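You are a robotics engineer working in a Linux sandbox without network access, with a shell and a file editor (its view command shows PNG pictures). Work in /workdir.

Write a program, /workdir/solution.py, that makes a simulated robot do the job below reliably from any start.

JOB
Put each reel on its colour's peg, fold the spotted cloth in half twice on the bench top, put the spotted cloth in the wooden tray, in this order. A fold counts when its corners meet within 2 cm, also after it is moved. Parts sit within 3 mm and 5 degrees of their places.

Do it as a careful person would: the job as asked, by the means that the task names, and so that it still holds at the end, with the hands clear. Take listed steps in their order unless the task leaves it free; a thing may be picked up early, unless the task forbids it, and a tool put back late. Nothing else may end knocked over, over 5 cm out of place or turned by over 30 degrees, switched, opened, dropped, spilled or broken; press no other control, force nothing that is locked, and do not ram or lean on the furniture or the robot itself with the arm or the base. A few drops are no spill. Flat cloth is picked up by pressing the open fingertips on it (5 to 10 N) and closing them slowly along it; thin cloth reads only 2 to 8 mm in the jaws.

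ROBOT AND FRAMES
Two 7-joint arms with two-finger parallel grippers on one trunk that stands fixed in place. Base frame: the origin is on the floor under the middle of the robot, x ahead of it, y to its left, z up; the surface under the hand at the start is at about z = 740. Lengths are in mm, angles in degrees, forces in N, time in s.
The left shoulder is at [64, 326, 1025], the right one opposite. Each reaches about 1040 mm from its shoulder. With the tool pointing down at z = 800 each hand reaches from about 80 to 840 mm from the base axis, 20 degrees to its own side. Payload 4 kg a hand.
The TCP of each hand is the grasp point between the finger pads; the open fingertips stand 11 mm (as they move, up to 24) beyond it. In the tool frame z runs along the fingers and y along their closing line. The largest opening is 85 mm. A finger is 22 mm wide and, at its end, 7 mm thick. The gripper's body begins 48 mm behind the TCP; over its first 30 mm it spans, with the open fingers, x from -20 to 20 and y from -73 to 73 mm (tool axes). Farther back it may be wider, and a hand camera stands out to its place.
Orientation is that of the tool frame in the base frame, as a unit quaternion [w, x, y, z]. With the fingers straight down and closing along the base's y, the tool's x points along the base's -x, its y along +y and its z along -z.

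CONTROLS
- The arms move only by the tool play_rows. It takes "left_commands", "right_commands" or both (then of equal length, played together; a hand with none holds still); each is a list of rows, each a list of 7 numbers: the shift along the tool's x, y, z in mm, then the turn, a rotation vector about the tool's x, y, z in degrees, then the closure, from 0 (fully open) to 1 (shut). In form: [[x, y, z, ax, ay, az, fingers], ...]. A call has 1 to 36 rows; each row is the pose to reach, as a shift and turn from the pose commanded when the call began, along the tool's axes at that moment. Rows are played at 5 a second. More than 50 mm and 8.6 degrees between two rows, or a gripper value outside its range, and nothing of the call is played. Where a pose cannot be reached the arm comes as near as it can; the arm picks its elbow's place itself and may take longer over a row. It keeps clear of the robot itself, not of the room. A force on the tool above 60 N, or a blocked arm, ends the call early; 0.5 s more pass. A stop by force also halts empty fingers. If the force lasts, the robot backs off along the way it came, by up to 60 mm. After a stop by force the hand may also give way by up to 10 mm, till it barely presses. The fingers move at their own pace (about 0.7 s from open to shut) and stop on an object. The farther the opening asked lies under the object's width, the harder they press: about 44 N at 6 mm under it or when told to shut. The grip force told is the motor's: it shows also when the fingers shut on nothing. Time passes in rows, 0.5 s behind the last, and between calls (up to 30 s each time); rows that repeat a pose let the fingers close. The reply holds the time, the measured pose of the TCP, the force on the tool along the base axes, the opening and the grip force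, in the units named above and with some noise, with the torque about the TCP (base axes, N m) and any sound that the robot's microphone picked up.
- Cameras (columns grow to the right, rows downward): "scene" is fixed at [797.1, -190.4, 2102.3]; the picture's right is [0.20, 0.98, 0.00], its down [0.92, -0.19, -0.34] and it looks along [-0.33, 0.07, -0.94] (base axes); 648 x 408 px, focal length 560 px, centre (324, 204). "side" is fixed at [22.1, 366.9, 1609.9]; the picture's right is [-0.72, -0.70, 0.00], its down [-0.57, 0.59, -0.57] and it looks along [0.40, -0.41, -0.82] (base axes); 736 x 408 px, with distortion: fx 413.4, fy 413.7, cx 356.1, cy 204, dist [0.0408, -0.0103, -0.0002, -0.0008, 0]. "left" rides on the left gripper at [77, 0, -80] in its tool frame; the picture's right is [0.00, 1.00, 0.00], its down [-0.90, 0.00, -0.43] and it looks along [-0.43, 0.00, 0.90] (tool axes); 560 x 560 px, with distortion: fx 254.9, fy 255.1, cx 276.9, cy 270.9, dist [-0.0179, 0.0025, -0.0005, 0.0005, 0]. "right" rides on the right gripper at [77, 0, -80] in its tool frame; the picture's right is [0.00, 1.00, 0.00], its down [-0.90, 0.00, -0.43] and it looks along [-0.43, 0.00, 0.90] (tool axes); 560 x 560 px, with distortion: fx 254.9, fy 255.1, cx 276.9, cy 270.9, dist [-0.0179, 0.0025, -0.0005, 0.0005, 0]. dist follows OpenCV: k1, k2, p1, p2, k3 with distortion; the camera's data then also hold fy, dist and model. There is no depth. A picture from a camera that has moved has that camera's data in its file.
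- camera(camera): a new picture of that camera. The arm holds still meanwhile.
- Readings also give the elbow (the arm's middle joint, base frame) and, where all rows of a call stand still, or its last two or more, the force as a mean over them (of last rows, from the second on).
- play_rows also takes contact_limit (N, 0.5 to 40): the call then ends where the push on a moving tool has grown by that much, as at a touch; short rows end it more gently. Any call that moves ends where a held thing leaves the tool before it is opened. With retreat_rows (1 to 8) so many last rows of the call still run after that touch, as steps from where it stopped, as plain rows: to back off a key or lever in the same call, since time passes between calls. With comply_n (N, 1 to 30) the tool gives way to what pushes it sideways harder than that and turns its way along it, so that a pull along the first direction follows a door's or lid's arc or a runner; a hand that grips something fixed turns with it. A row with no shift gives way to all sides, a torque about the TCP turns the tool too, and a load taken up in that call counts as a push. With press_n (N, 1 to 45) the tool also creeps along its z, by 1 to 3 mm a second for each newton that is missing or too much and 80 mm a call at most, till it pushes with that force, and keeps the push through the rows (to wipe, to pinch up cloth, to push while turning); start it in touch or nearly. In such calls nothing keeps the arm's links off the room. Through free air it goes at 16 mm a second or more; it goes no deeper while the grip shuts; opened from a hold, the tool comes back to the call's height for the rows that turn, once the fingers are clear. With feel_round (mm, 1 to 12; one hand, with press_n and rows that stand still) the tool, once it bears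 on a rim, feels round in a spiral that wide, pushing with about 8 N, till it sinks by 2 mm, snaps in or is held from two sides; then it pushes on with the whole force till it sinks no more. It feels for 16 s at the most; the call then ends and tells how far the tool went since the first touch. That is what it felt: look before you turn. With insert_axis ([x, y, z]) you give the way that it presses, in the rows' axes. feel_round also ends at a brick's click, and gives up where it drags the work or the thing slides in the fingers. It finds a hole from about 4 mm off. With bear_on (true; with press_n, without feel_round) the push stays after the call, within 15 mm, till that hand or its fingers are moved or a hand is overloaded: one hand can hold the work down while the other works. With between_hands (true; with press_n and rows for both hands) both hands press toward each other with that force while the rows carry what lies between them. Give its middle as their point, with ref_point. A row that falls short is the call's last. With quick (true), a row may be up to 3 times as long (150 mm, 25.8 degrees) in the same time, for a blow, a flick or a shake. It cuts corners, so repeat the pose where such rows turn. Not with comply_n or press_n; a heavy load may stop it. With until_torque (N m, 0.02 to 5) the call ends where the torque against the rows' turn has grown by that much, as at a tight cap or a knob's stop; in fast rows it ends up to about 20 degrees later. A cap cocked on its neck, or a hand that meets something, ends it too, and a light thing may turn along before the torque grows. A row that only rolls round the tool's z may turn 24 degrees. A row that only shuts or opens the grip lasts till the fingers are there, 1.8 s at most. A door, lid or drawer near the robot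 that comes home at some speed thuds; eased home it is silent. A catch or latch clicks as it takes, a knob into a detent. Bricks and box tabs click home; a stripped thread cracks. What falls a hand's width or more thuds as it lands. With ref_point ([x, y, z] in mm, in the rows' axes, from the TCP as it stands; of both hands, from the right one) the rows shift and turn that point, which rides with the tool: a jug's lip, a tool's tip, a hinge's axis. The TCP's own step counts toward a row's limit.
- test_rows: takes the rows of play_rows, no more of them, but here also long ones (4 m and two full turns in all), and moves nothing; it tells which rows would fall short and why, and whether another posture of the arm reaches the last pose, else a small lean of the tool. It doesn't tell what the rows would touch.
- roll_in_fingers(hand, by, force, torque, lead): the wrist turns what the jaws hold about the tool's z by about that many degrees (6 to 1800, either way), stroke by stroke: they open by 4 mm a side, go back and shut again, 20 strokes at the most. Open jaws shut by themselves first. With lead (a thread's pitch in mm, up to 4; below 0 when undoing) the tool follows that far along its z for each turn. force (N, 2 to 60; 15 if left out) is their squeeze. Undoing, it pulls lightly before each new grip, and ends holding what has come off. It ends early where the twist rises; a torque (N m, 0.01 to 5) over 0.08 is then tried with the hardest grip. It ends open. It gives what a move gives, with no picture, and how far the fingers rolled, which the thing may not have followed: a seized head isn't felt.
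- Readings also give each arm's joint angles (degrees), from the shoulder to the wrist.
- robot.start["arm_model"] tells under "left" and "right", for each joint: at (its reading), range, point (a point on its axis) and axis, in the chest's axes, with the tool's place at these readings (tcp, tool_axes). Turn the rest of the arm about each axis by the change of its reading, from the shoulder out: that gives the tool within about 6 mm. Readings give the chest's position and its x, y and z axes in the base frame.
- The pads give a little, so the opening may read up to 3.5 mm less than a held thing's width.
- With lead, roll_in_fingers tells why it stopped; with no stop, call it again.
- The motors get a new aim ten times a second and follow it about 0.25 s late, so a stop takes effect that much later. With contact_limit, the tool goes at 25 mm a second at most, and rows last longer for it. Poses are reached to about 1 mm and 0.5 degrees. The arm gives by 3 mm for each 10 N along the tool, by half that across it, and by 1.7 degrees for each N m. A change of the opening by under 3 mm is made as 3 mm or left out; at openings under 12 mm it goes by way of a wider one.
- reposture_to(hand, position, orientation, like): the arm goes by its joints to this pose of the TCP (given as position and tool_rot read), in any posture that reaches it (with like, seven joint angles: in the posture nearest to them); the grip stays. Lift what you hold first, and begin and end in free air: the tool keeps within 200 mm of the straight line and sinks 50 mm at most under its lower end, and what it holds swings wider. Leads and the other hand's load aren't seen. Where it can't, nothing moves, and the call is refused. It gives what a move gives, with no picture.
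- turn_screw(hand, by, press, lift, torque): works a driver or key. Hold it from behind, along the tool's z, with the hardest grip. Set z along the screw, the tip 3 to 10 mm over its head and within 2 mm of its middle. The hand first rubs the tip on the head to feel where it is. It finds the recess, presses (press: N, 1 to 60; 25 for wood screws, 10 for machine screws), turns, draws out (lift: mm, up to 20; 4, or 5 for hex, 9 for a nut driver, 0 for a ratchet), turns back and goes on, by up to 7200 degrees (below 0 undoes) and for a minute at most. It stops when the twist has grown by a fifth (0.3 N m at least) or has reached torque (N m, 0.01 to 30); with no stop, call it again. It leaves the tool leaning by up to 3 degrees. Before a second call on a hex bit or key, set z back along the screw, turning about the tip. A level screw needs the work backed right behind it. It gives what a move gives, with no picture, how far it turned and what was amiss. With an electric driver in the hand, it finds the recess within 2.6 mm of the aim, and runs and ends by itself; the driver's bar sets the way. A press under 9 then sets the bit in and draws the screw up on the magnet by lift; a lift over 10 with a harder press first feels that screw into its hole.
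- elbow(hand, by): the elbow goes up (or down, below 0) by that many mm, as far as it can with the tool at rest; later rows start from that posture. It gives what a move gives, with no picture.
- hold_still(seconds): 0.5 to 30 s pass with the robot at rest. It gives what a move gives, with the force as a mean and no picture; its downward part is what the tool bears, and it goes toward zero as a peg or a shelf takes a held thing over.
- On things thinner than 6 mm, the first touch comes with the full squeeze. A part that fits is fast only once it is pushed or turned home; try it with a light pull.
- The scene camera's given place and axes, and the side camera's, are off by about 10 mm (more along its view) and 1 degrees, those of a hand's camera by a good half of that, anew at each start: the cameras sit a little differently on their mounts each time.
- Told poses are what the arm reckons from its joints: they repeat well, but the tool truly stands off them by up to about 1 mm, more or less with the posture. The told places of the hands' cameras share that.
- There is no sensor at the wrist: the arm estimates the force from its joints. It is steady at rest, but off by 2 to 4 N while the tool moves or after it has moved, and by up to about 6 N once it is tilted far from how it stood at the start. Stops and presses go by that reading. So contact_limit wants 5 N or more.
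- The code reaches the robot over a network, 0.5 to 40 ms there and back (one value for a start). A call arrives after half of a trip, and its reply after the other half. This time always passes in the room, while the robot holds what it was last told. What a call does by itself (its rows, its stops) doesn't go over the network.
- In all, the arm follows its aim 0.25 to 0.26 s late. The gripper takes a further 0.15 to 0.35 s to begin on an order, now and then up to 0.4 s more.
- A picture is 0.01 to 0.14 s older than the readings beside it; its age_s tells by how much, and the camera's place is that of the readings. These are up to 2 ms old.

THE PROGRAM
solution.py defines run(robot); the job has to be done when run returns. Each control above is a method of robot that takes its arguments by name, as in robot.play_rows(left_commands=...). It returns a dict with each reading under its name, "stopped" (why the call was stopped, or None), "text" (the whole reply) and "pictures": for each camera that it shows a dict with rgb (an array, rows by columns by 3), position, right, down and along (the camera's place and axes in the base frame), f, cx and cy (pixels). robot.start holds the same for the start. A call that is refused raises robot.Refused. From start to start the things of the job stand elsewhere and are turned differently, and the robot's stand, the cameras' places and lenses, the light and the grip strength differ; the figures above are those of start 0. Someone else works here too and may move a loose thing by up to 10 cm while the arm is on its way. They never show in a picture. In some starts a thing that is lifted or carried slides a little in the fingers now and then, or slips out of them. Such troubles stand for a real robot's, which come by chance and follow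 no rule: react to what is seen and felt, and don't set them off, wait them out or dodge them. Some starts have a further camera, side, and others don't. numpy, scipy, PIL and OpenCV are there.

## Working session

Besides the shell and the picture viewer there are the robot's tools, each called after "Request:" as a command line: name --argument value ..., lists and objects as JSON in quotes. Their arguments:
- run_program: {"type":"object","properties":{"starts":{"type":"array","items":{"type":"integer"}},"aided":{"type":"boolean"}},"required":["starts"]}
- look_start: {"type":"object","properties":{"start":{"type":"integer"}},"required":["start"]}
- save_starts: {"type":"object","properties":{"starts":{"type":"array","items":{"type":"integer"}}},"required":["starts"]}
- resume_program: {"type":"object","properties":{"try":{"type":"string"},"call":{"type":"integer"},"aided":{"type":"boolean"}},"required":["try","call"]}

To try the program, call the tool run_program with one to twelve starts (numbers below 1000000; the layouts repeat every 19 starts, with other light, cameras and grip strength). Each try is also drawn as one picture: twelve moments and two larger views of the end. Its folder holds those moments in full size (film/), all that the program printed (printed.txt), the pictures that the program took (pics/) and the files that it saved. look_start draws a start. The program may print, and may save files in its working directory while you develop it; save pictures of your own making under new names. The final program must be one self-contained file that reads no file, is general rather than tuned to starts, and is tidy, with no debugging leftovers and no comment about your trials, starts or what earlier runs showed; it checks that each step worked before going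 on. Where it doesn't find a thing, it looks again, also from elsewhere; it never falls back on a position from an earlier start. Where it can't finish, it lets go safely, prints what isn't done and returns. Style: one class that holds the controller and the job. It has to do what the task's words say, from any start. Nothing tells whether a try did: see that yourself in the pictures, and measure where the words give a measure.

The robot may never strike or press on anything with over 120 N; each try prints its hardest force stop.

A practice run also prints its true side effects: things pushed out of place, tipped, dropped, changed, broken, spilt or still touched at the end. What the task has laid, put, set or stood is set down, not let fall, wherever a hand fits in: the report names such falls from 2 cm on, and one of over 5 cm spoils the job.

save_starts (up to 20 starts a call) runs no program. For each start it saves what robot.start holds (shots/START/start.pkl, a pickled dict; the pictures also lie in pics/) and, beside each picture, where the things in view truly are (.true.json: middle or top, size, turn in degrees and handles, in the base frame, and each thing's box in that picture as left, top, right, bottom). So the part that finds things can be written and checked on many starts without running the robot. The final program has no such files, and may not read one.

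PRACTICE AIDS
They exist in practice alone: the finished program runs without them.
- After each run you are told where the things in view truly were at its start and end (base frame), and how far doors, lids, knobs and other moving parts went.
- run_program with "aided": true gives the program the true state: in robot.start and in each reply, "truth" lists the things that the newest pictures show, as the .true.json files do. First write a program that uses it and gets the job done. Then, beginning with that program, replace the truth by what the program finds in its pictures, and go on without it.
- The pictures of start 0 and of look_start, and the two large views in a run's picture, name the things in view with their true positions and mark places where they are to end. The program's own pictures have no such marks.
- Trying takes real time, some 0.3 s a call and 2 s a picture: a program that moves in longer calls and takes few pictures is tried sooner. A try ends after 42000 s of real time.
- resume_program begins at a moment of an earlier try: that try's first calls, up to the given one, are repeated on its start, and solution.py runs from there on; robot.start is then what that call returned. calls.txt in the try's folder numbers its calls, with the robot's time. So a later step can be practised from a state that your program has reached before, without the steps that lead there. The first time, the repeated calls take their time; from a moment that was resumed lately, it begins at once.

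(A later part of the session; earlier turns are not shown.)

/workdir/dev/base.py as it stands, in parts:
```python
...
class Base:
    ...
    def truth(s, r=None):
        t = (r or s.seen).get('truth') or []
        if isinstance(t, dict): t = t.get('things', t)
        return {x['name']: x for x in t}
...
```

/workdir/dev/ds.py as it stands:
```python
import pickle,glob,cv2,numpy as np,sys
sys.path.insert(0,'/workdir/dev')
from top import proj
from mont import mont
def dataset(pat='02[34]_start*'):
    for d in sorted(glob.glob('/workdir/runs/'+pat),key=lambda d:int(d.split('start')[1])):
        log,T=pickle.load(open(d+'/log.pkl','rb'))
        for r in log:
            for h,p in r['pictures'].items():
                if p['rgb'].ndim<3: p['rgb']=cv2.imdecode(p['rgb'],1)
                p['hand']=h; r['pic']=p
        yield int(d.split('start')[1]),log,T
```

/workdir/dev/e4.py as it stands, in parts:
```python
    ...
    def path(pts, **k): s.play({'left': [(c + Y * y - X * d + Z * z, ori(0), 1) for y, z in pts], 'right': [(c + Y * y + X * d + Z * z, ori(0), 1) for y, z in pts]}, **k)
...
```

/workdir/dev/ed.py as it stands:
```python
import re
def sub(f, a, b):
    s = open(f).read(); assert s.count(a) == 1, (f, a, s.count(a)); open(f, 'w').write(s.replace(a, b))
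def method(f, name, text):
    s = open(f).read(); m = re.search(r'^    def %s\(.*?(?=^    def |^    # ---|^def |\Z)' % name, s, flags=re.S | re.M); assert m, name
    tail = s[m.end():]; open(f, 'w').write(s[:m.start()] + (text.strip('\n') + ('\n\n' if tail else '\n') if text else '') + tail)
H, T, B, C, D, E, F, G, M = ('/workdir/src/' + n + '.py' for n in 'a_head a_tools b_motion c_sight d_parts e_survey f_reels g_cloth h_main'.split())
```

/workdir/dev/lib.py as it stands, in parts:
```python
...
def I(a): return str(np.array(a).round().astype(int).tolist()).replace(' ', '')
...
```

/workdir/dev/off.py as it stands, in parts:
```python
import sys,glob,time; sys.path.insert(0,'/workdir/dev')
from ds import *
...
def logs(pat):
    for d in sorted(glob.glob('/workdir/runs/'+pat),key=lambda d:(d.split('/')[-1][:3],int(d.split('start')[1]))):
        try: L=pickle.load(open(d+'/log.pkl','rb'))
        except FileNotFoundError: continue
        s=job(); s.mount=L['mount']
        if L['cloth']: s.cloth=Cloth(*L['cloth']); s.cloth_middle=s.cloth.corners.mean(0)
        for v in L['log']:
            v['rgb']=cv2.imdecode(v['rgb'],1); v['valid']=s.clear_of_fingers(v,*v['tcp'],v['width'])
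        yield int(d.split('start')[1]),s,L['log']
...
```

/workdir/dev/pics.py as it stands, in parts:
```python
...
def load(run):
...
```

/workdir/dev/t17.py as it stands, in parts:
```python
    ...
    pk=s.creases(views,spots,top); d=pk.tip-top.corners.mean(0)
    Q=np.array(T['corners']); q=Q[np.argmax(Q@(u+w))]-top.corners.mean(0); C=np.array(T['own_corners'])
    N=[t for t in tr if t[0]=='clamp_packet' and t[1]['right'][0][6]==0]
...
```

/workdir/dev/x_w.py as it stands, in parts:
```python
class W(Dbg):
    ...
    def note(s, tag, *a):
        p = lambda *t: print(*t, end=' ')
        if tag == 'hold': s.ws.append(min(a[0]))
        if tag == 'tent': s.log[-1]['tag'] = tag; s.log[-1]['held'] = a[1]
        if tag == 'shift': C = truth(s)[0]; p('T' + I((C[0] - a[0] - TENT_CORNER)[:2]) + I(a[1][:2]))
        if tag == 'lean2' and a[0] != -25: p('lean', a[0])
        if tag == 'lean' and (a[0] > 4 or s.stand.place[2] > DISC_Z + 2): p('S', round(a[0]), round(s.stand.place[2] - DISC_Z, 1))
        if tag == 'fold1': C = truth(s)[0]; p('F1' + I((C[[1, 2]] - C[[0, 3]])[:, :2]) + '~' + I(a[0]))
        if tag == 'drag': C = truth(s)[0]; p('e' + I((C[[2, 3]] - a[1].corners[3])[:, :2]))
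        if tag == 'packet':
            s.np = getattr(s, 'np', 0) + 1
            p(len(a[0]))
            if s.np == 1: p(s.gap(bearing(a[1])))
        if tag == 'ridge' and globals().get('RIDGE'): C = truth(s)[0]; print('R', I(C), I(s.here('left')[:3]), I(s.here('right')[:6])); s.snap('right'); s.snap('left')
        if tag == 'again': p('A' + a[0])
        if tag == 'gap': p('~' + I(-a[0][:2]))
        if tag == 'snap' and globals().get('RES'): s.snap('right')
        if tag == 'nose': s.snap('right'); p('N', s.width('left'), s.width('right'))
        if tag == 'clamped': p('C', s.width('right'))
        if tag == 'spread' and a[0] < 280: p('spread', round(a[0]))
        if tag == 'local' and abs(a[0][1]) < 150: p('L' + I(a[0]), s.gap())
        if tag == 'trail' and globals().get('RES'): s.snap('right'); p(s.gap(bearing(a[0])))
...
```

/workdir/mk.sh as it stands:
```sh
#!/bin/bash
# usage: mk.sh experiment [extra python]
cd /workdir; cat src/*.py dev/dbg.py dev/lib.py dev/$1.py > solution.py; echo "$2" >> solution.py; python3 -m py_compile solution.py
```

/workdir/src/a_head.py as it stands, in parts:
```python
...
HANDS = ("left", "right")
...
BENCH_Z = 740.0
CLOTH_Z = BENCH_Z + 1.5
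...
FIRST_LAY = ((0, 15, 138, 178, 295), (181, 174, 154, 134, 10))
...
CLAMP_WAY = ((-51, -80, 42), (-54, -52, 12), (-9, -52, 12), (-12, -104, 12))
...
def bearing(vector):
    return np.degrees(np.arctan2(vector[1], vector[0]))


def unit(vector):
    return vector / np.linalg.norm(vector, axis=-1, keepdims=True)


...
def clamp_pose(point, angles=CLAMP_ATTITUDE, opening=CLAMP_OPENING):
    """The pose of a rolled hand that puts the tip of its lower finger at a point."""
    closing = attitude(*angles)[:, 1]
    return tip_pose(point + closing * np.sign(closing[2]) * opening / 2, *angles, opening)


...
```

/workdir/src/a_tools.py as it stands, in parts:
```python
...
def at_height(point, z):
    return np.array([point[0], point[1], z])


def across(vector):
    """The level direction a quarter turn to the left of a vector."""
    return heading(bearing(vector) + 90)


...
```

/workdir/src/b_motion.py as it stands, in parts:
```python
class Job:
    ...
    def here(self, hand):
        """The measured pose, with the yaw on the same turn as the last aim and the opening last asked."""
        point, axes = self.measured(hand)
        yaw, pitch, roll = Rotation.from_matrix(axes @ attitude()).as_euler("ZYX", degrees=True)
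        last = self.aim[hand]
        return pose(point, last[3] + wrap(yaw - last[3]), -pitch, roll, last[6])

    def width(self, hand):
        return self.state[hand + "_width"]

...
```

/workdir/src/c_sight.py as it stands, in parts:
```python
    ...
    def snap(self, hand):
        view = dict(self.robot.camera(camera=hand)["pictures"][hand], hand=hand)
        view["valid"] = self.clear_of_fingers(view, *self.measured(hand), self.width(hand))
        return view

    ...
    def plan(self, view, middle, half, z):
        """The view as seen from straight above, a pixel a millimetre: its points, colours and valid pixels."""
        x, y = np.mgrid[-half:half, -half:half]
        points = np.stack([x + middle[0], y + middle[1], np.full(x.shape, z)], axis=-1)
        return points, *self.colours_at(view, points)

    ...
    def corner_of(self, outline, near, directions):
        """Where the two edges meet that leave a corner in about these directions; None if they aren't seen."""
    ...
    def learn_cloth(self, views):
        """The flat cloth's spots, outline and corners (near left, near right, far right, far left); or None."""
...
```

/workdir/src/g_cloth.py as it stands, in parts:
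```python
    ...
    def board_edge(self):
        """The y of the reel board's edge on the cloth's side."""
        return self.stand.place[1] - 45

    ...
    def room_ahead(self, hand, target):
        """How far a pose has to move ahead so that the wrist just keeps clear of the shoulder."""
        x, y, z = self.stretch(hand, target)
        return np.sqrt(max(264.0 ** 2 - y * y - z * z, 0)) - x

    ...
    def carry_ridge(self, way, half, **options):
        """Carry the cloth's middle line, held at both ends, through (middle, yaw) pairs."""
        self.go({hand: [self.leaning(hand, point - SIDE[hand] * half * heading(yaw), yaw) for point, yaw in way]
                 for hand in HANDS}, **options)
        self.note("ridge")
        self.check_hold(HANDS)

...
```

Request:
resume_program --try "099_start128" --call 222 --aided true

```text
start 128: the program ran to its end; ended at 307 s after 24 calls; force stops 0; side effects: cover cloth is still touched; picture: runs/102_start128/film.png
truly, at the start (base frame, mm): red waxed thread reel middle [488.0, 164.0, 769.0], turned 33.0 degrees; yellow waxed thread reel middle [603.0, 145.0, 769.0], turned -90.0 degrees; blue waxed thread reel middle [302.0, 131.0, 755.0], turned -88.0 degrees; green waxed thread reel middle [426.0, 145.0, 769.0], turned -90.0 degrees; black waxed thread reel middle [544.0, 145.0, 769.0], turned -90.0 degrees; spotted cloth middle [497.0, -232.0, 742.0], its own corners [[409.0, -6.0, 741.0], [297.0, -350.0, 741.0], [575.0, -438.0, 752.0], [691.0, -107.0, 742.0]], 100% lying open; bench top top [685.0, -255.0, 740.0], turned -90.0 degrees; sewing tray top [494.0, -515.0, 745.0], turned -84.0 degrees; reel stand middle [485.0, 60.0, 771.0], turned -90.0 degrees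; reel board middle [485.0, 100.0, 747.0], turned -90.0 degrees; wooden tray middle [494.0, -515.0, 752.0], turned -84.0 degrees
truly, at the end (base frame, mm): red waxed thread reel middle [385.0, 60.0, 783.0], turned 42.0 degrees; yellow waxed thread reel middle [434.0, 60.0, 783.0], turned -90.0 degrees; blue waxed thread reel middle [483.0, 60.0, 783.0], turned -134.0 degrees; green waxed thread reel middle [532.0, 60.0, 783.0], turned -90.0 degrees; black waxed thread reel middle [581.0, 60.0, 783.0], turned -90.0 degrees; spotted cloth middle [686.0, -124.0, 742.0], its own corners [[527.0, -210.0, 741.0], [533.0, -206.0, 743.0], [833.0, -218.0, 743.0], [827.0, -209.0, 741.0]], 53% lying open; bench top top [685.0, -255.0, 740.0], turned -90.0 degrees; sewing tray top [494.0, -515.0, 745.0], turned -84.0 degrees; reel stand middle [484.0, 60.0, 771.0], turned -90.0 degrees; reel board middle [484.0, 100.0, 747.0], turned -90.0 degrees; wooden tray middle [494.0, -515.0, 752.0], turned -84.0 degrees
R [[348,-183,751],[350,-203,759],[639,-275,752],[637,-260,755]] [380,-178,941] [631,-274,944,-19,0,0]
R [[326,-344,764],[332,-361,772],[632,-353,764],[626,-344,766]] [355,-334,954] [625,-345,956,0,0,0]
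R [[327,-213,741],[332,-210,743],[633,-217,743],[627,-208,741]] [354,-40,772] [625,-50,774,0,0,0]
R [[526,-209,741],[533,-206,743],[833,-219,743],[827,-209,741]] [559,-39,774] [818,-52,773,-1,24,0]
F1[[6,4],[6,-9]]~[10,-7] wmin 2.0
```

```bash
cd /workdir && ./mk.sh x_w "$(cat /tmp/emb); RIDGE=1; RES='''s.note('ridge'); s.aim['right'][6]=s.aim['left'][6]=0; s.go({'right': moved(s.aim['right'], opening=16)}, settle=1); s.note('ridge'); s.go({'right': moved(s.aim['right'], Z*32+Y*15)}, step=11); s.note('ridge'); s.go({'right': s.within_reach('right', moved(s.aim['right'], Z * 80))}); s.note('ridge')'''"
```

```text
(no output)
```

Request:
resume_program --try "099_start128" --call 226 --aided true

```text
start 128: the program ran to its end; ended at 303 s after 16 calls; force stops 0; side effects: cover cloth is still touched; picture: runs/103_start128/film.png
truly, at the start (base frame, mm): red waxed thread reel middle [488.0, 164.0, 769.0], turned 33.0 degrees; yellow waxed thread reel middle [603.0, 145.0, 769.0], turned -90.0 degrees; blue waxed thread reel middle [302.0, 131.0, 755.0], turned -88.0 degrees; green waxed thread reel middle [426.0, 145.0, 769.0], turned -90.0 degrees; black waxed thread reel middle [544.0, 145.0, 769.0], turned -90.0 degrees; spotted cloth middle [497.0, -232.0, 742.0], its own corners [[409.0, -6.0, 741.0], [297.0, -350.0, 741.0], [575.0, -438.0, 752.0], [691.0, -107.0, 742.0]], 100% lying open; bench top top [685.0, -255.0, 740.0], turned -90.0 degrees; sewing tray top [494.0, -515.0, 745.0], turned -84.0 degrees; reel stand middle [485.0, 60.0, 771.0], turned -90.0 degrees; reel board middle [485.0, 100.0, 747.0], turned -90.0 degrees; wooden tray middle [494.0, -515.0, 752.0], turned -84.0 degrees
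truly, at the end (base frame, mm): red waxed thread reel middle [385.0, 60.0, 783.0], turned 42.0 degrees; yellow waxed thread reel middle [434.0, 60.0, 783.0], turned -90.0 degrees; blue waxed thread reel middle [483.0, 60.0, 783.0], turned -134.0 degrees; green waxed thread reel middle [532.0, 60.0, 783.0], turned -90.0 degrees; black waxed thread reel middle [581.0, 60.0, 783.0], turned -90.0 degrees; spotted cloth middle [690.0, -117.0, 743.0], its own corners [[539.0, -213.0, 741.0], [543.0, -210.0, 743.0], [842.0, -202.0, 741.0], [838.0, -184.0, 741.0]], 52% lying open; bench top top [685.0, -255.0, 740.0], turned -90.0 degrees; sewing tray top [494.0, -515.0, 745.0], turned -84.0 degrees; reel stand middle [484.0, 60.0, 771.0], turned -90.0 degrees; reel board middle [484.0, 100.0, 747.0], turned -90.0 degrees
R [[539,-213,741],[542,-210,743],[840,-205,741],[837,-187,741]] [558,-40,773] [818,-50,772,0,24,0]
R [[539,-213,741],[543,-210,743],[842,-202,741],[838,-184,741]] [558,-40,773] [818,-50,771,0,24,0]
R [[539,-213,741],[543,-210,743],[842,-202,741],[838,-184,741]] [558,-40,773] [817,-34,804,0,24,0]
R [[539,-213,741],[543,-210,743],[842,-202,741],[838,-184,741]] [558,-40,773] [795,-46,883,0,24,0]
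wmin 0
```

```bash
cd /workdir && ./mk.sh x_w "$(cat /tmp/emb); RIDGE=1; RES='''s.note('ridge')'''"; tail -c 200 solution.py
```

```text
347.8, 741.5]], [[409.3, -4.5, 741.5], [296.7, -349.7, 741.5], [581.2, -448.8, 741.5], [693.8, -103.6, 741.5]]], 'stand': [484, 60, 763], 'tray': [494, -515, 765]}; RIDGE=1; RES='''s.note('ridge')'''
```

Request:
resume_program --try "099_start128" --call 225 --aided true

```text
start 128: the program ran to its end; ended at 296 s after 4 calls; force stops 0; side effects: cover cloth is still touched; picture: runs/104_start128/film.png
truly, at the start (base frame, mm): red waxed thread reel middle [488.0, 164.0, 769.0], turned 33.0 degrees; yellow waxed thread reel middle [603.0, 145.0, 769.0], turned -90.0 degrees; blue waxed thread reel middle [302.0, 131.0, 755.0], turned -88.0 degrees; green waxed thread reel middle [426.0, 145.0, 769.0], turned -90.0 degrees; black waxed thread reel middle [544.0, 145.0, 769.0], turned -90.0 degrees; spotted cloth middle [497.0, -232.0, 742.0], its own corners [[409.0, -6.0, 741.0], [297.0, -350.0, 741.0], [575.0, -438.0, 752.0], [691.0, -107.0, 742.0]], 100% lying open; bench top top [685.0, -255.0, 740.0], turned -90.0 degrees; sewing tray top [494.0, -515.0, 745.0], turned -84.0 degrees; reel stand middle [485.0, 60.0, 771.0], turned -90.0 degrees; reel board middle [485.0, 100.0, 747.0], turned -90.0 degrees; wooden tray middle [494.0, -515.0, 752.0], turned -84.0 degrees
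truly, at the end (base frame, mm): red waxed thread reel middle [385.0, 60.0, 783.0], turned 42.0 degrees; yellow waxed thread reel middle [434.0, 60.0, 783.0], turned -90.0 degrees; blue waxed thread reel middle [483.0, 60.0, 783.0], turned -134.0 degrees; green waxed thread reel middle [532.0, 60.0, 783.0], turned -90.0 degrees; black waxed thread reel middle [581.0, 60.0, 783.0], turned -90.0 degrees; spotted cloth middle [487.0, -124.0, 743.0], its own corners [[332.0, -216.0, 741.0], [336.0, -212.0, 743.0], [636.0, -213.0, 742.0], [633.0, -201.0, 741.0]], 50% lying open; bench top top [685.0, -255.0, 740.0], turned -90.0 degrees; sewing tray top [494.0, -515.0, 745.0], turned -84.0 degrees; reel stand middle [484.0, 60.0, 771.0], turned -90.0 degrees; reel board middle [484.0, 100.0, 747.0], turned -90.0 degrees
R [[332,-216,741],[336,-212,743],[636,-213,742],[633,-201,741]] [355,-40,772] [626,-50,776,0,0,0]
wmin 0
```

```bash
cd /workdir && for f in runs/0[89]*/printed.txt; do g=$(grep -o 'F1\[\[[^~ ]*\(~\[[^]]*\]\)\?' $f | head -1); [ -n "$g" ] && { d=${f%/printed.txt}; n=${d##*start}; echo -n "${d:5:3}/L$((n%19)) $g  $(grep -o ' e\[\[[^ ]*' $f|head -1) $(grep -o ' G[0-9]*' $f | tr -d '\n') | "; }; done | fold -w 4000
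```

```text
083/L0 F1[[4,3],[3,-6]]    | 083/L1 F1[[-12,39],[-14,-6]]   e[[-8,85],[2,3]]  | 083/L15 F1[[-15,39],[-16,-8]]    | 083/L18 F1[[5,3],[5,-5]]   e[[28,-17],[2,1]]  G50 G87 | 083/L2 F1[[5,2],[4,-4]]    | 083/L3 F1[[8,1],[8,-6]]    | 083/L6 F1[[3,4],[3,-5]]    | 083/L7 F1[[-15,36],[-14,-7]]    | 083/L8 F1[[-15,5],[-15,-39]]    | 083/L9 F1[[7,3],[6,-3]]    | 086/L0 F1[[6,3],[5,-12]]   e[[5,-7],[3,2]]  G14 G14 G17 | 086/L1 F1[[9,3],[8,-8]]   e[[-2,-2],[0,4]]  G15 G16 | 086/L15 F1[[8,4],[8,-7]]   e[[2,-6],[1,0]]  G17 G18 G17 | 086/L2 F1[[7,1],[5,-3]]   e[[3,-2],[2,0]]  G18 G19 | 086/L3 F1[[7,3],[8,-8]]   e[[-2,-4],[0,2]]  G16 G17 G18 | 086/L7 F1[[7,3],[7,-5]]   e[[1,-3],[1,2]]  G16 G18 G18 | 086/L8 F1[[6,3],[5,-7]]   e[[0,-5],[-1,3]]  G15 G16 G17 | 086/L9 F1[[6,4],[5,-7]]   e[[1,-3],[-1,3]]  G17 G17 G16 G19 | 087/L10 F1[[5,1],[6,-14]]~[[15,49]    | 087/L11 F1[[6,3],[6,-7]]~[[4,44]    | 087/L12 F1[[5,4],[5,-11]]~[[18,39]    | 087/L13 F1[[6,3],[6,-7]]~[[-2,50]    | 087/L14 F1[[3,5],[4,-14]]~[[21,39]    | 087/L16 F1[[7,2],[9,-17]]~[[7,47]    | 087/L17 F1[[6,4],[7,-11]]~[[21,43]    | 087/L18 F1[[6,4],[6,-9]]~[[10,36]    | 089/L0 F1[[5,4],[5,-9]]~[5,-7]   e[[3,-7],[1,2]]  G13 | 089/L1 F1[[5,4],[7,-20]]~[-4,13]   e[[2,-6],[1,6]]  G14 G12 | 089/L2 F1[[6,4],[4,-6]]~[0,-11]   e[[3,-3],[1,3]]  G12 G16 | 089/L5 F1[[5,2],[5,-10]]~[6,-6]   e[[2,-7],[1,2]]  G12 G13 | 089/L10 F1[[4,3],[5,-9]]~[9,-8]   e[[-1,-4],[-1,3]]  G13 | 089/L14 F1[[8,3],[7,-10]]~[5,-5]   e[[-1,-2],[0,5]]  G14 G15 | 089/L16 F1[[8,2],[9,-8]]~[5,-13]   e[[0,-3],[1,3]]  G14 G15 | 093/L0 F1[[5,4],[6,-7]]~[9,-2]   e[[1,-4],[1,1]]  G14 G14 | 093/L3 F1[[6,3],[6,-8]]~[2,-6]   e[[0,-4],[0,2]]  G14 G15 | 093/L6 F1[[6,4],[7,-6]]~[7,-7]   e[[2,-5],[1,0]]  G14 G15 | 093/L4 F1[[11,0],[6,-5]]~[10,-13]   e[[3,-2],[0,1]]  G15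 G15 | 093/L10 F1[[7,1],[8,-7]]~[7,-4]   e[[-2,-3],[-1,4]]  G13 G13 | 093/L7 F1[[6,4],[6,-9]]~[12,-15]   e[[0,-6],[0,2]]  G14 G13 | 093/L8 F1[[6,3],[7,-5]]~[7,-3]   e[[-2,-1],[-1,3]]  G14 | 093/L9 F1[[6,2],[6,-7]]~[6,-13]   e[[-1,0],[0,4]]  G14 | 
```

```bash
cd /workdir && cat > /tmp/a.py <<'EOF'
import sys,re; sys.path.insert(0,'/workdir/dev')
from off import *
import pickle
for d in sorted(glob.glob('/workdir/runs/08[679]_*')+glob.glob('/workdir/runs/093_*')):
    try: L=pickle.load(open(d+'/log.pkl','rb'))
    except Exception: continue
    if not L['cloth']: continue
    T=next(v['truth']['spotted cloth'] for v in L['log'] if 'spotted cloth' in v['truth'])
    C=np.array(T['own_corners']); K=L['cloth'][2]; a=unit(K[3]-K[0]); ax=np.array([a,across(a)])
    p=open(d+'/printed.txt').read(); f=re.search(r'F1(\[\[.*?\]\])',p)
    e=((K-C)@ax.T).round().astype(int)
    print(d[14:17],'L%d'%(int(d.split('start')[1])%19),str(e.tolist()).replace(' ',''),(C[:,2]-741).round().astype(int),[round(np.linalg.norm(C[i]-C[j])) for i,j in((0,1),(3,2),(0,3),(1,2),(0,2),(1,3))],f and f.group(1))
EOF
python3 /tmp/a.py
```

```text
086 L0 [[-3,0],[-3,-1],[-2,0],[-1,1]] [0 0 0 1] [363, 363, 300, 300, 477, 464] [[6,3],[5,-12]]
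086 L1 [[0,0],[0,-2],[1,0],[1,0]] [16  0  0  1] [359, 361, 299, 300, 474, 462] [[9,3],[8,-8]]
086 L15 [[-2,2],[-1,-1],[1,1],[1,1]] [10  0  0  1] [359, 362, 298, 299, 474, 462] [[8,4],[8,-7]]
086 L2 [[0,1],[-1,-1],[1,-3],[1,-2]] [15  0  0  1] [360, 360, 299, 298, 472, 464] [[7,1],[5,-3]]
086 L3 [[-1,1],[0,0],[0,-1],[-1,0]] [0 0 0 1] [362, 362, 301, 301, 477, 464] [[7,3],[8,-8]]
086 L7 [[0,-1],[0,-1],[8,-12],[0,-1]] [0 1 5 1] [363, 352, 299, 292, 465, 462] [[7,3],[7,-5]]
086 L8 [[-1,2],[0,1],[5,-19],[-1,1]] [ 7  1 31  1] [360, 342, 299, 296, 456, 463] [[6,3],[5,-7]]
086 L9 [[2,-1],[-1,-1],[12,-2],[1,-1]] [ 0  0 12  1] [363, 361, 300, 286, 468, 463] [[6,4],[5,-7]]
087 L4 [[-4,9],[-1,2],[1,0],[3,2]] [9 0 0 1] [356, 362, 295, 301, 472, 462] None
087 L10 [[-5,8],[-1,0],[1,0],[0,0]] [13  0  0  1] [354, 362, 297, 300, 471, 461] [[5,1],[6,-14]]
087 L11 [[0,-1],[0,-2],[1,-1],[2,-1]] [0 0 0 1] [363, 363, 300, 300, 477, 465] [[6,3],[6,-7]]
087 L12 [[0,-1],[1,0],[1,-1],[1,-1]] [0 0 0 1] [363, 362, 300, 301, 477, 464] [[5,4],[5,-11]]
087 L13 [[0,2],[0,-1],[1,-1],[1,0]] [17  0  0  1] [360, 361, 300, 300, 474, 464] [[6,3],[6,-7]]
087 L14 [[0,1],[0,0],[9,-9],[1,3]] [ 0  0 11  1] [362, 351, 300, 292, 463, 463] [[3,5],[4,-14]]
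087 L16 [[-5,6],[-1,-2],[1,-2],[1,-1]] [9 0 0 1] [355, 363, 296, 300, 472, 461] [[7,2],[9,-17]]
087 L17 [[-1,2],[-1,0],[0,1],[1,1]] [9 0 0 1] [360, 362, 298, 300, 474, 463] [[6,4],[7,-11]]
087 L18 [[0,0],[0,-1],[16,-45],[1,0]] [ 0 -1 54  1] [362, 323, 299, 292, 437, 463] [[6,4],[6,-9]]
089 L0 [[-3,0],[-2,0],[-1,1],[-2,1]] [0 0 0 1] [363, 363, 300, 300, 477, 464] [[5,4],[5,-9]]
089 L1 [[0,0],[0,-2],[0,0],[1,0]] [16  0  0  1] [359, 361, 299, 300, 474, 462] [[5,4],[7,-20]]
089 L2 [[-1,1],[-1,-1],[1,-3],[1,-2]] [15  0  0  1] [360, 360, 299, 298, 472, 464] [[6,4],[4,-6]]
089 L5 [[-1,0],[0,1],[1,0],[0,1]] [0 0 0 1] [363, 362, 300, 300, 478, 464] [[5,2],[5,-10]]
089 L4 [[-5,9],[-1,2],[1,-1],[2,1]] [9 0 0 1] [356, 362, 295, 301, 472, 462] None
089 L10 [[-5,8],[0,0],[1,0],[0,0]] [13  0  0  1] [354, 362, 297, 300, 471, 461] [[4,3],[5,-9]]
089 L14 [[0,1],[0,0],[9,-9],[1,3]] [ 0  0 11  1] [362, 351, 300, 292, 463, 463] [[8,3],[7,-10]]
089 L16 [[-5,6],[-1,-2],[1,-2],[1,-1]] [9 0 0 1] [355, 363, 296, 300, 472, 461] [[8,2],[9,-8]]
093 L0 [[-2,0],[-2,1],[-2,0],[-2,0]] [0 0 0 1] [363, 363, 300, 300, 477, 464] [[5,4],[6,-7]]
093 L3 [[-1,1],[0,0],[0,0],[-1,1]] [0 0 0 1] [362, 362, 301, 301, 477, 464] [[6,3],[6,-8]]
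093 L6 [[-1,0],[0,0],[0,1],[0,-1]] [11  0  0  1] [361, 362, 299, 300, 475, 464] [[6,4],[7,-6]]
093 L4 [[-5,8],[-1,1],[0,0],[1,1]] [9 0 0 1] [356, 362, 295, 301, 472, 462] [[11,0],[6,-5]]
093 L10 [[-4,8],[-1,0],[0,0],[0,0]] [13  0  0  1] [354, 362, 297, 300, 471, 461] [[7,1],[8,-7]]
093 L7 [[0,-1],[0,0],[8,-12],[0,-1]] [0 1 5 1] [363, 352, 299, 292, 465, 462] [[6,4],[6,-9]]
093 L8 [[-1,2],[0,1],[5,-19],[0,1]] [ 7  1 31  1] [360, 342, 299, 296, 456, 463] [[6,3],[7,-5]]
093 L9 [[1,-1],[-1,-1],[12,-3],[1,-1]] [ 0  0 12  1] [363, 361, 300, 286, 468, 463] [[6,2],[6,-7]]
```

```bash
cd /workdir && cat > /tmp/a.py <<'EOF'
import sys,re; sys.path.insert(0,'/workdir/dev')
from off import *
for n,s,log in logs('089_*'):
    if n%19 not in (14,2): continue
    C=np.array(next(v['truth']['spotted cloth'] for v in log if 'spotted cloth' in v['truth'])['own_corners'])
    print(n,C)
    views=log[1:13]; o=s.corner_from
    def cf(views,outlines,near,directions):
        k=np.argmin(np.linalg.norm(C-near,axis=1)); r=o(views,outlines,near,directions)
        P=[s.corner_of(ol,near,directions) for ol in outlines]
        print(k,r-C[k],' '.join('-' if p is None else str((p-C[k])[:2].round().astype(int)) for p in P)); return r
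    s.corner_from=cf; s.learn_cloth(views)
    if n%19==14:
        ims=[]
        for v in views:
            pts,rgb,valid=s.plan(v,C[3],50,CLOTH_Z); im=cv2.resize(rgb[:,:,::-1].astype(np.uint8),None,fx=2.5,fy=2.5); cv2.circle(im,(125,125),2,(0,0,255),-1); ims.append(im)
        cv2.imwrite('view/a.png',np.vstack([np.hstack(ims[:6]),np.hstack(ims[6:])]))
EOF
python3 /tmp/a.py
```

```text
2 [[ 422.   33.  756.]
 [ 350. -319.  741.]
 [ 641. -385.  741.]
 [ 714.  -32.  742.]]
0 [-0.2  1.4 -0.3] [-4  9] [-8 13] - [-9  8] - [-2  5] [-1  8] - [-1  8] [-5 13] - -
1 [-1.7 -0.6  0.8] [-2 -1] - [-2 -1] [-4 -3] - - [-2  0] [0 1] - [-1  0] - [-2 -2]
2 [ 0.4 -3.2  0.9] - - - [ 0 -5] [ 1 -4] - [ 1 -4] [ 0 -2] - - - [ 0 -2]
3 [ 0.5 -1.8 -0.6] [ 1 -1] [ 1 -1] - - - [-2 -3] [4 0] [-38   2] - - [ 1 -2] -
71 [[ 409.   -6.  741.]
 [ 297. -350.  741.]
 [ 575. -438.  752.]
 [ 691. -107.  742.]]
0 [0.1 1.1 1.2] [0 2] [0 1] - [0 1] - [0 1] [0 2] - [0 1] [-1  3] - -
1 [-0.3  0.   1.5] [-2  0] - [0 1] [-1  0] - [0 0] [0 0] [-1 -1] - [-1 -1] - [-1 -1]
2 [ 0.4 -0.9 -1.7] [ 2 -6] - - [  2 -10] [ 0 -5] - - [ 1 -9] - - - -
3 [ 2.2  3.  -1.9] [1 2] [1 2] - - - [1 3] - - - - [2 3] -
```

View /workdir/view/a.png

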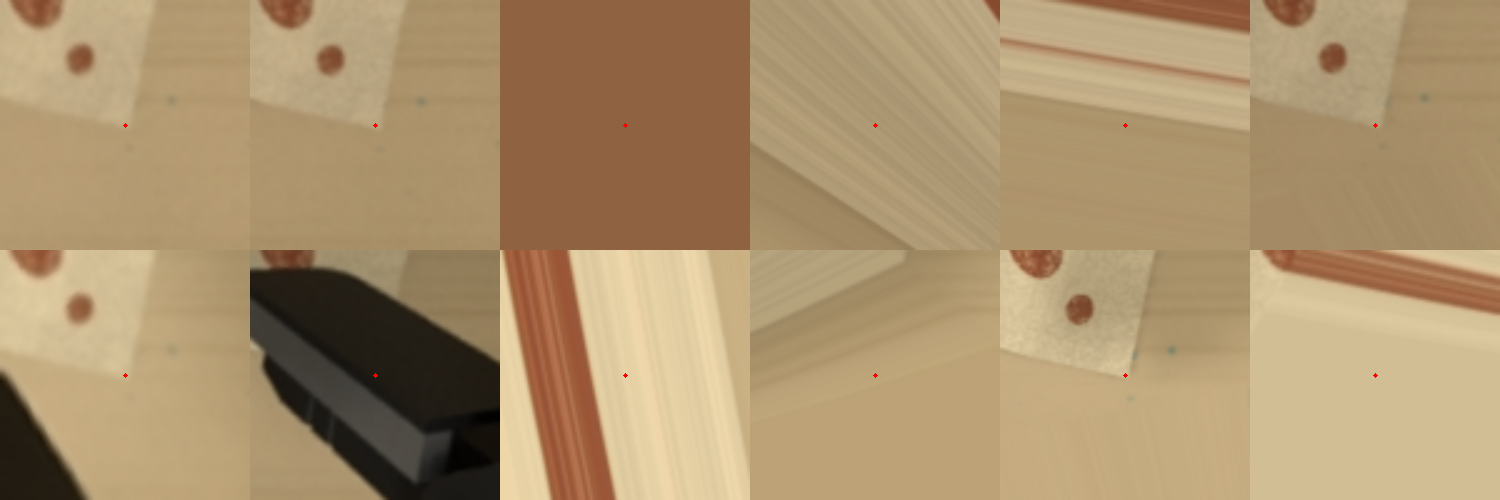

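```bash
cd /workdir && cat > /tmp/a.py <<'EOF'
import sys,re; sys.path.insert(0,'/workdir/dev')
from off import *
R={}
for r in ('102','103','104'):
    for n,s,log in logs(r+'_*'): R[r]=log
f=lambda v: cv2.resize(v['rgb'][:400,:,::-1],None,fx=.8,fy=.8)
cv2.imwrite('view/a.png',np.vstack([np.hstack([f(R['104'][0]),f(R['104'][1]),f(R['103'][0]),f(R['103'][1])]),np.hstack([f(R['102'][k]) for k in (4,5,6,7)])]))
EOF
python3 /tmp/a.py
```

```text
(no output)
```

View /workdir/view/a.png

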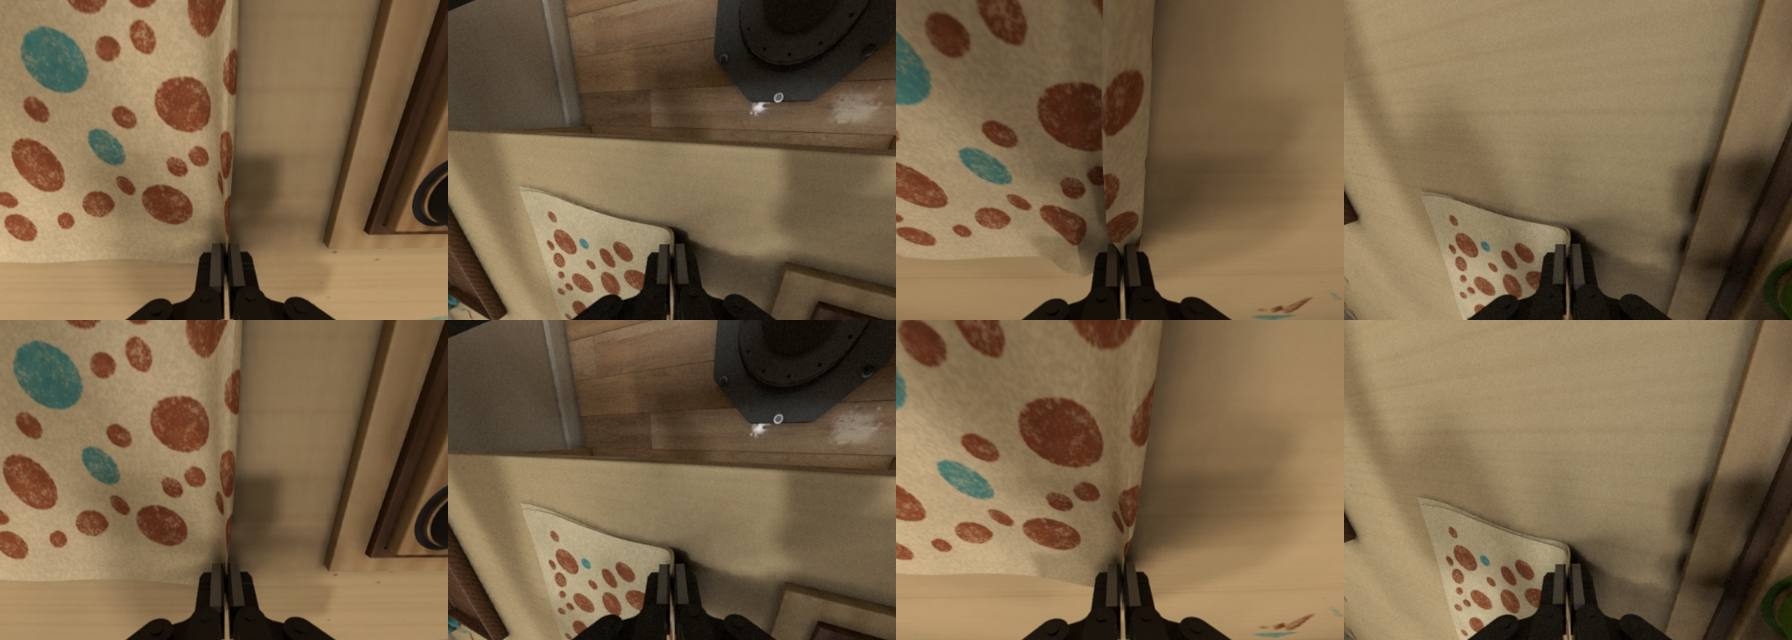

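```bash
cd /workdir && cat > /tmp/t1.py <<'EOF'
import sys; sys.path.insert(0,'dev')
from ed import *
sub('dev/x_w.py','''        if tag == 'again':''','''        if tag in ('clamped', 'hang', 'drag', 'shift') and globals().get('STAGES'): C = truth(s)[0]; p('|' + tag, I(C[1] - C[0]), I(C[2] - C[3]))
        if tag == 'again':''')
EOF
python3 /tmp/t1.py; ./mk.sh x_w "$(cat /tmp/emb); STAGES=1; RES='''s.aim['left'][6]=0; s.fold_again(np.array([558.,-50,740]))'''"
```

```text
(no output)
```

Request:
resume_program --try "099_start128" --call 232 --aided true

```text
start 128: the program ran to its end; ended at 352 s after 35 calls; force stops 0; side effects: none; picture: runs/105_start128/film.png
truly, at the start (base frame, mm): red waxed thread reel middle [488.0, 164.0, 769.0], turned 33.0 degrees; yellow waxed thread reel middle [603.0, 145.0, 769.0], turned -90.0 degrees; blue waxed thread reel middle [302.0, 131.0, 755.0], turned -88.0 degrees; green waxed thread reel middle [426.0, 145.0, 769.0], turned -90.0 degrees; black waxed thread reel middle [544.0, 145.0, 769.0], turned -90.0 degrees; spotted cloth middle [497.0, -232.0, 742.0], its own corners [[409.0, -6.0, 741.0], [297.0, -350.0, 741.0], [575.0, -438.0, 752.0], [691.0, -107.0, 742.0]], 100% lying open; bench top top [685.0, -255.0, 740.0], turned -90.0 degrees; sewing tray top [494.0, -515.0, 745.0], turned -84.0 degrees; reel stand middle [485.0, 60.0, 771.0], turned -90.0 degrees; reel board middle [485.0, 100.0, 747.0], turned -90.0 degrees; wooden tray middle [494.0, -515.0, 752.0], turned -84.0 degrees
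truly, at the end (base frame, mm): red waxed thread reel middle [385.0, 60.0, 783.0], turned 42.0 degrees; yellow waxed thread reel middle [434.0, 60.0, 783.0], turned -90.0 degrees; blue waxed thread reel middle [483.0, 60.0, 783.0], turned -134.0 degrees; green waxed thread reel middle [532.0, 60.0, 783.0], turned -90.0 degrees; black waxed thread reel middle [581.0, 60.0, 783.0], turned -90.0 degrees; spotted cloth middle [562.0, -163.0, 745.0], its own corners [[485.0, -251.0, 744.0], [490.0, -244.0, 746.0], [500.0, -261.0, 741.0], [492.0, -241.0, 742.0]], 28% lying open; bench top top [685.0, -255.0, 740.0], turned -90.0 degrees; sewing tray top [494.0, -515.0, 745.0], turned -84.0 degrees; reel stand middle [484.0, 60.0, 771.0], turned -90.0 degrees; reel board middle [484.0, 100.0, 747.0], turned -90.0 degrees; wooden tray middle [494.0, -515.0, 752.0], turned -84.0 degrees
T[7,-1][8,-2] |shift [3,6,3] [2,-18,0] |clamped [5,2,15] [3,-18,0] C 2.4 |hang [9,11,6] [3,-21,4] e[[9,-14],[1,6]] |drag [9,11,6] [8,-20,-3] 26 G22[[-5,-7],[10,-17],[2,3]] ~[2,-1] wmin 2.0
```

```bash
cd /workdir && cat > dev/x_cyc.py <<'EOF'
def cycles(s, n, variant=0):
    for h in HANDS: s.aim[h][6] = 0
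    near, far = (at_height(s.here(hand), BENCH_Z) for hand in HANDS)
    middle, half, yaw = (near + far) / 2, np.linalg.norm(far - near) / 2, bearing(far - near)
    length, top = FIRST_LAY[0][-1], FIRST_LAY[1][0]
    end = np.array([max(s.stand.place[0] - 15, 490), s.board_edge() - 65, BENCH_Z]); start = end - length * Y
    def show(tag):
        C = truth(s)[0]; print(tag + I([C[1, 0] - C[0, 0], C[1, 1] - C[0, 1], C[2, 1] - C[3, 1], end[1] - C[0, 1], end[1] - C[3, 1]]), end=' ')
    for k in range(n):
        s.carry_ridge([(middle + Z * z, yaw) for z in (40, top)], half, step=18)
        s.carry_ridge([(middle + (start - middle) * t + Z * (top + 12 * min(1, 3 * t)), yaw * (1 - t)) for t in np.linspace(0.2, 1, 5)], half, step=25, settle=3)
        s.carry_ridge([(start + Y * d + Z * np.interp(d, *FIRST_LAY), 0) for d in np.linspace(0, length, 22)], half, step=30)
        show('l')
        out = max(s.room_ahead("right", clamp_pose(end - half * X + point - 8 * Y)) for point in CLAMP_WAY)
        out = max(out, 490 + half - end[0])
        s.carry_ridge([(end + X * d + Z * 11, 0) for d in np.linspace(0, out, 5)], half, step=20)
        show('s'); s.snap('right'); print()
        s.carry_ridge([(end + X * out * (1 - t) - 100 * t * Y + Z * (11 + 30 * t), 0) for t in np.linspace(0.2, 1, 5)], half, step=30)
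        middle, yaw = end - 100 * Y, 0
EOF
./mk.sh x_w "$(cat dev/x_cyc.py; cat /tmp/emb); RES='''cycles(s, 8)'''"
```

```text
(no output)
```

Request:
resume_program --try "099_start128" --call 222 --aided true

```text
start 128: the program ran to its end; ended at 419 s after 65 calls; force stops 0; side effects: cover cloth is still touched; picture: runs/106_start128/film.png
truly, at the start (base frame, mm): red waxed thread reel middle [488.0, 164.0, 769.0], turned 33.0 degrees; yellow waxed thread reel middle [603.0, 145.0, 769.0], turned -90.0 degrees; blue waxed thread reel middle [302.0, 131.0, 755.0], turned -88.0 degrees; green waxed thread reel middle [426.0, 145.0, 769.0], turned -90.0 degrees; black waxed thread reel middle [544.0, 145.0, 769.0], turned -90.0 degrees; spotted cloth middle [497.0, -232.0, 742.0], its own corners [[409.0, -6.0, 741.0], [297.0, -350.0, 741.0], [575.0, -438.0, 752.0], [691.0, -107.0, 742.0]], 100% lying open; bench top top [685.0, -255.0, 740.0], turned -90.0 degrees; sewing tray top [494.0, -515.0, 745.0], turned -84.0 degrees; reel stand middle [485.0, 60.0, 771.0], turned -90.0 degrees; reel board middle [485.0, 100.0, 747.0], turned -90.0 degrees; wooden tray middle [494.0, -515.0, 752.0], turned -84.0 degrees
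truly, at the end (base frame, mm): red waxed thread reel middle [385.0, 60.0, 783.0], turned 42.0 degrees; yellow waxed thread reel middle [434.0, 60.0, 783.0], turned -90.0 degrees; blue waxed thread reel middle [483.0, 60.0, 783.0], turned -134.0 degrees; green waxed thread reel middle [532.0, 60.0, 783.0], turned -90.0 degrees; black waxed thread reel middle [581.0, 60.0, 783.0], turned -90.0 degrees; spotted cloth middle [498.0, -186.0, 750.0], its own corners [[365.0, -300.0, 741.0], [371.0, -296.0, 743.0], [663.0, -225.0, 743.0], [655.0, -220.0, 741.0]], 41% lying open; bench top top [685.0, -255.0, 740.0], turned -90.0 degrees; sewing tray top [494.0, -515.0, 745.0], turned -84.0 degrees; reel stand middle [484.0, 60.0, 771.0], turned -90.0 degrees; reel board middle [484.0, 100.0, 747.0], turned -90.0 degrees; wooden tray middle [494.0, -515.0, 752.0], turned -84.0 degrees
l[6,4,-7,165,159] s[6,4,-8,162,158] 
l[7,4,-5,167,160] s[7,4,-6,162,158] 
l[7,4,-5,167,160] s[8,4,-6,163,158] 
l[7,4,-5,166,158] s[8,4,-6,162,159] 
l[7,4,-5,168,157] s[7,3,-6,161,158] 
l[7,3,-6,167,158] s[7,4,-8,162,157] 
l[7,4,-6,166,158] s[7,4,-9,161,157] 
l[7,4,-7,166,159] s[8,4,-8,161,159] 
wmin 2.0
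```

```bash
cd /workdir && sed -i 's/def cycles(s, n, variant=0):/def cycles(s, zs):/; s/    for k in range(n):/    for Z0 in zs:\n        print(Z0, end=" "); LAY = (FIRST_LAY[0], (*FIRST_LAY[1][:-1], Z0 - 1))/; s/np.interp(d, \*FIRST_LAY)/np.interp(d, *LAY)/; s/X \* d + Z \* 11/X * d + Z * Z0/; s/Z \* (11 + 30 \* t)/Z * (Z0 + 30 * t)/' dev/x_cyc.py && ./mk.sh x_w "$(cat dev/x_cyc.py; cat /tmp/emb); RES='''cycles(s, [11, 18, 18, 26, 26, 11, 8, 8, 6, 6, 18, 26])'''"
```

```text
(no output)
```

Request:
resume_program --try "099_start128" --call 222 --aided true

```text
start 128: the program ran to its end; ended at 493 s after 97 calls; force stops 0; side effects: cover cloth is still touched; picture: runs/107_start128/film.png
truly, at the start (base frame, mm): red waxed thread reel middle [488.0, 164.0, 769.0], turned 33.0 degrees; yellow waxed thread reel middle [603.0, 145.0, 769.0], turned -90.0 degrees; blue waxed thread reel middle [302.0, 131.0, 755.0], turned -88.0 degrees; green waxed thread reel middle [426.0, 145.0, 769.0], turned -90.0 degrees; black waxed thread reel middle [544.0, 145.0, 769.0], turned -90.0 degrees; spotted cloth middle [497.0, -232.0, 742.0], its own corners [[409.0, -6.0, 741.0], [297.0, -350.0, 741.0], [575.0, -438.0, 752.0], [691.0, -107.0, 742.0]], 100% lying open; bench top top [685.0, -255.0, 740.0], turned -90.0 degrees; sewing tray top [494.0, -515.0, 745.0], turned -84.0 degrees; reel stand middle [485.0, 60.0, 771.0], turned -90.0 degrees; reel board middle [485.0, 100.0, 747.0], turned -90.0 degrees; wooden tray middle [494.0, -515.0, 752.0], turned -84.0 degrees
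truly, at the end (base frame, mm): red waxed thread reel middle [385.0, 60.0, 783.0], turned 42.0 degrees; yellow waxed thread reel middle [434.0, 60.0, 783.0], turned -90.0 degrees; blue waxed thread reel middle [483.0, 60.0, 783.0], turned -134.0 degrees; green waxed thread reel middle [532.0, 60.0, 783.0], turned -90.0 degrees; black waxed thread reel middle [581.0, 60.0, 783.0], turned -90.0 degrees; spotted cloth middle [499.0, -166.0, 756.0], its own corners [[379.0, -286.0, 741.0], [383.0, -279.0, 743.0], [665.0, -177.0, 743.0], [657.0, -174.0, 741.0]], 35% lying open; bench top top [685.0, -255.0, 740.0], turned -90.0 degrees; sewing tray top [494.0, -515.0, 745.0], turned -84.0 degrees; reel stand middle [484.0, 60.0, 771.0], turned -90.0 degrees; reel board middle [484.0, 100.0, 747.0], turned -90.0 degrees; wooden tray middle [494.0, -515.0, 752.0], turned -84.0 degrees
11 l[6,4,-7,165,159] s[6,4,-8,162,158] 
18 l[7,4,-5,165,156] s[8,4,-6,157,154] 
18 l[8,4,-5,164,155] s[7,4,-5,157,155] 
26 l[7,5,-5,162,150] s[7,4,-6,138,149] 
26 l[7,5,-6,162,149] s[7,5,-7,133,148] 
11 l[6,5,-8,166,155] s[6,4,-9,164,158] 
8 l[7,5,-7,167,159] s[7,4,-7,165,158] 
8 l[7,5,-6,168,159] s[7,4,-7,165,159] 
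6 l[6,5,-6,168,161] s[6,5,-6,167,159] 
6 l[7,4,-6,168,161] s[7,4,-6,165,159] 
18 l[6,4,-5,166,153] s[7,4,-5,158,154] 
26 l[6,5,-6,164,151] s[7,4,-6,140,151] 
wmin 2.0
```

```bash
cd /workdir && cat >> dev/x_cyc.py <<'EOF'
def rest(s):
    for h in HANDS: s.aim[h][6] = 0
    s.note('ridge'); print(s.width('left'), s.width('right'), s.state['right_grip_force'])
    length = 295; half = 134.6; end = np.array([490, s.board_edge() - 65, BENCH_Z]); start = end - length * Y
    s.carry_ridge([(start + Y * d + Z * np.interp(d, *FIRST_LAY), 0) for d in np.linspace(0, length, 22)], half, step=30)
    s.carry_ridge([(end + X * d + Z * 11, 0) for d in np.linspace(0, 203, 5)], half, step=20)
EOF
./mk.sh x_w "$(cat dev/x_cyc.py; cat /tmp/emb); RIDGE=1; RES='''rest(s)'''"
```

```text
(no output)
```

Request:
resume_program --try "099_start128" --call 224 --aided true

```text
start 128: the program ran to its end; ended at 299 s after 12 calls; force stops 0; side effects: cover cloth is still touched; picture: runs/108_start128/film.png
truly, at the start (base frame, mm): red waxed thread reel middle [488.0, 164.0, 769.0], turned 33.0 degrees; yellow waxed thread reel middle [603.0, 145.0, 769.0], turned -90.0 degrees; blue waxed thread reel middle [302.0, 131.0, 755.0], turned -88.0 degrees; green waxed thread reel middle [426.0, 145.0, 769.0], turned -90.0 degrees; black waxed thread reel middle [544.0, 145.0, 769.0], turned -90.0 degrees; spotted cloth middle [497.0, -232.0, 742.0], its own corners [[409.0, -6.0, 741.0], [297.0, -350.0, 741.0], [575.0, -438.0, 752.0], [691.0, -107.0, 742.0]], 100% lying open; bench top top [685.0, -255.0, 740.0], turned -90.0 degrees; sewing tray top [494.0, -515.0, 745.0], turned -84.0 degrees; reel stand middle [485.0, 60.0, 771.0], turned -90.0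 degrees; reel board middle [485.0, 100.0, 747.0], turned -90.0 degrees; wooden tray middle [494.0, -515.0, 752.0], turned -84.0 degrees
truly, at the end (base frame, mm): red waxed thread reel middle [385.0, 60.0, 783.0], turned 42.0 degrees; yellow waxed thread reel middle [434.0, 60.0, 783.0], turned -90.0 degrees; blue waxed thread reel middle [483.0, 60.0, 783.0], turned -134.0 degrees; green waxed thread reel middle [532.0, 60.0, 783.0], turned -90.0 degrees; black waxed thread reel middle [581.0, 60.0, 783.0], turned -90.0 degrees; spotted cloth middle [691.0, -120.0, 743.0], its own corners [[539.0, -214.0, 741.0], [542.0, -211.0, 743.0], [842.0, -205.0, 741.0], [838.0, -188.0, 741.0]], 49% lying open; bench top top [685.0, -255.0, 740.0], turned -90.0 degrees; sewing tray top [494.0, -515.0, 745.0], turned -84.0 degrees; reel stand middle [484.0, 60.0, 771.0], turned -90.0 degrees; reel board middle [484.0, 100.0, 747.0], turned -90.0 degrees
R [[327,-350,764],[332,-362,772],[632,-350,765],[627,-341,768]] [356,-334,955] [624,-344,957,0,0,0]
2.0 2.4 28.3
R [[331,-216,741],[335,-213,743],[635,-215,742],[632,-203,741]] [354,-40,771] [625,-50,776,0,0,0]
R [[539,-214,741],[542,-211,743],[842,-205,741],[838,-188,741]] [558,-41,773] [817,-50,772,0,24,0]
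wmin 2.0
```

```bash
cd /workdir && sed -i 's/        s.carry_ridge(\[(middle + Z \* z, yaw) for z in (40, top)\]/        if s.here("left")[2] < 900: s.carry_ridge([(middle + Z * z, yaw) for z in (40, top)]/; s/        s.carry_ridge(\[(middle + (start - middle)/        if s.here("left")[1] > start[1] + 30: s.carry_ridge([(middle + (start - middle)/' dev/x_cyc.py && ./mk.sh x_w "$(cat dev/x_cyc.py; cat /tmp/emb); RES='''cycles(s, [18, 18, 11, 11, 18])'''"
```

```text
(no output)
```

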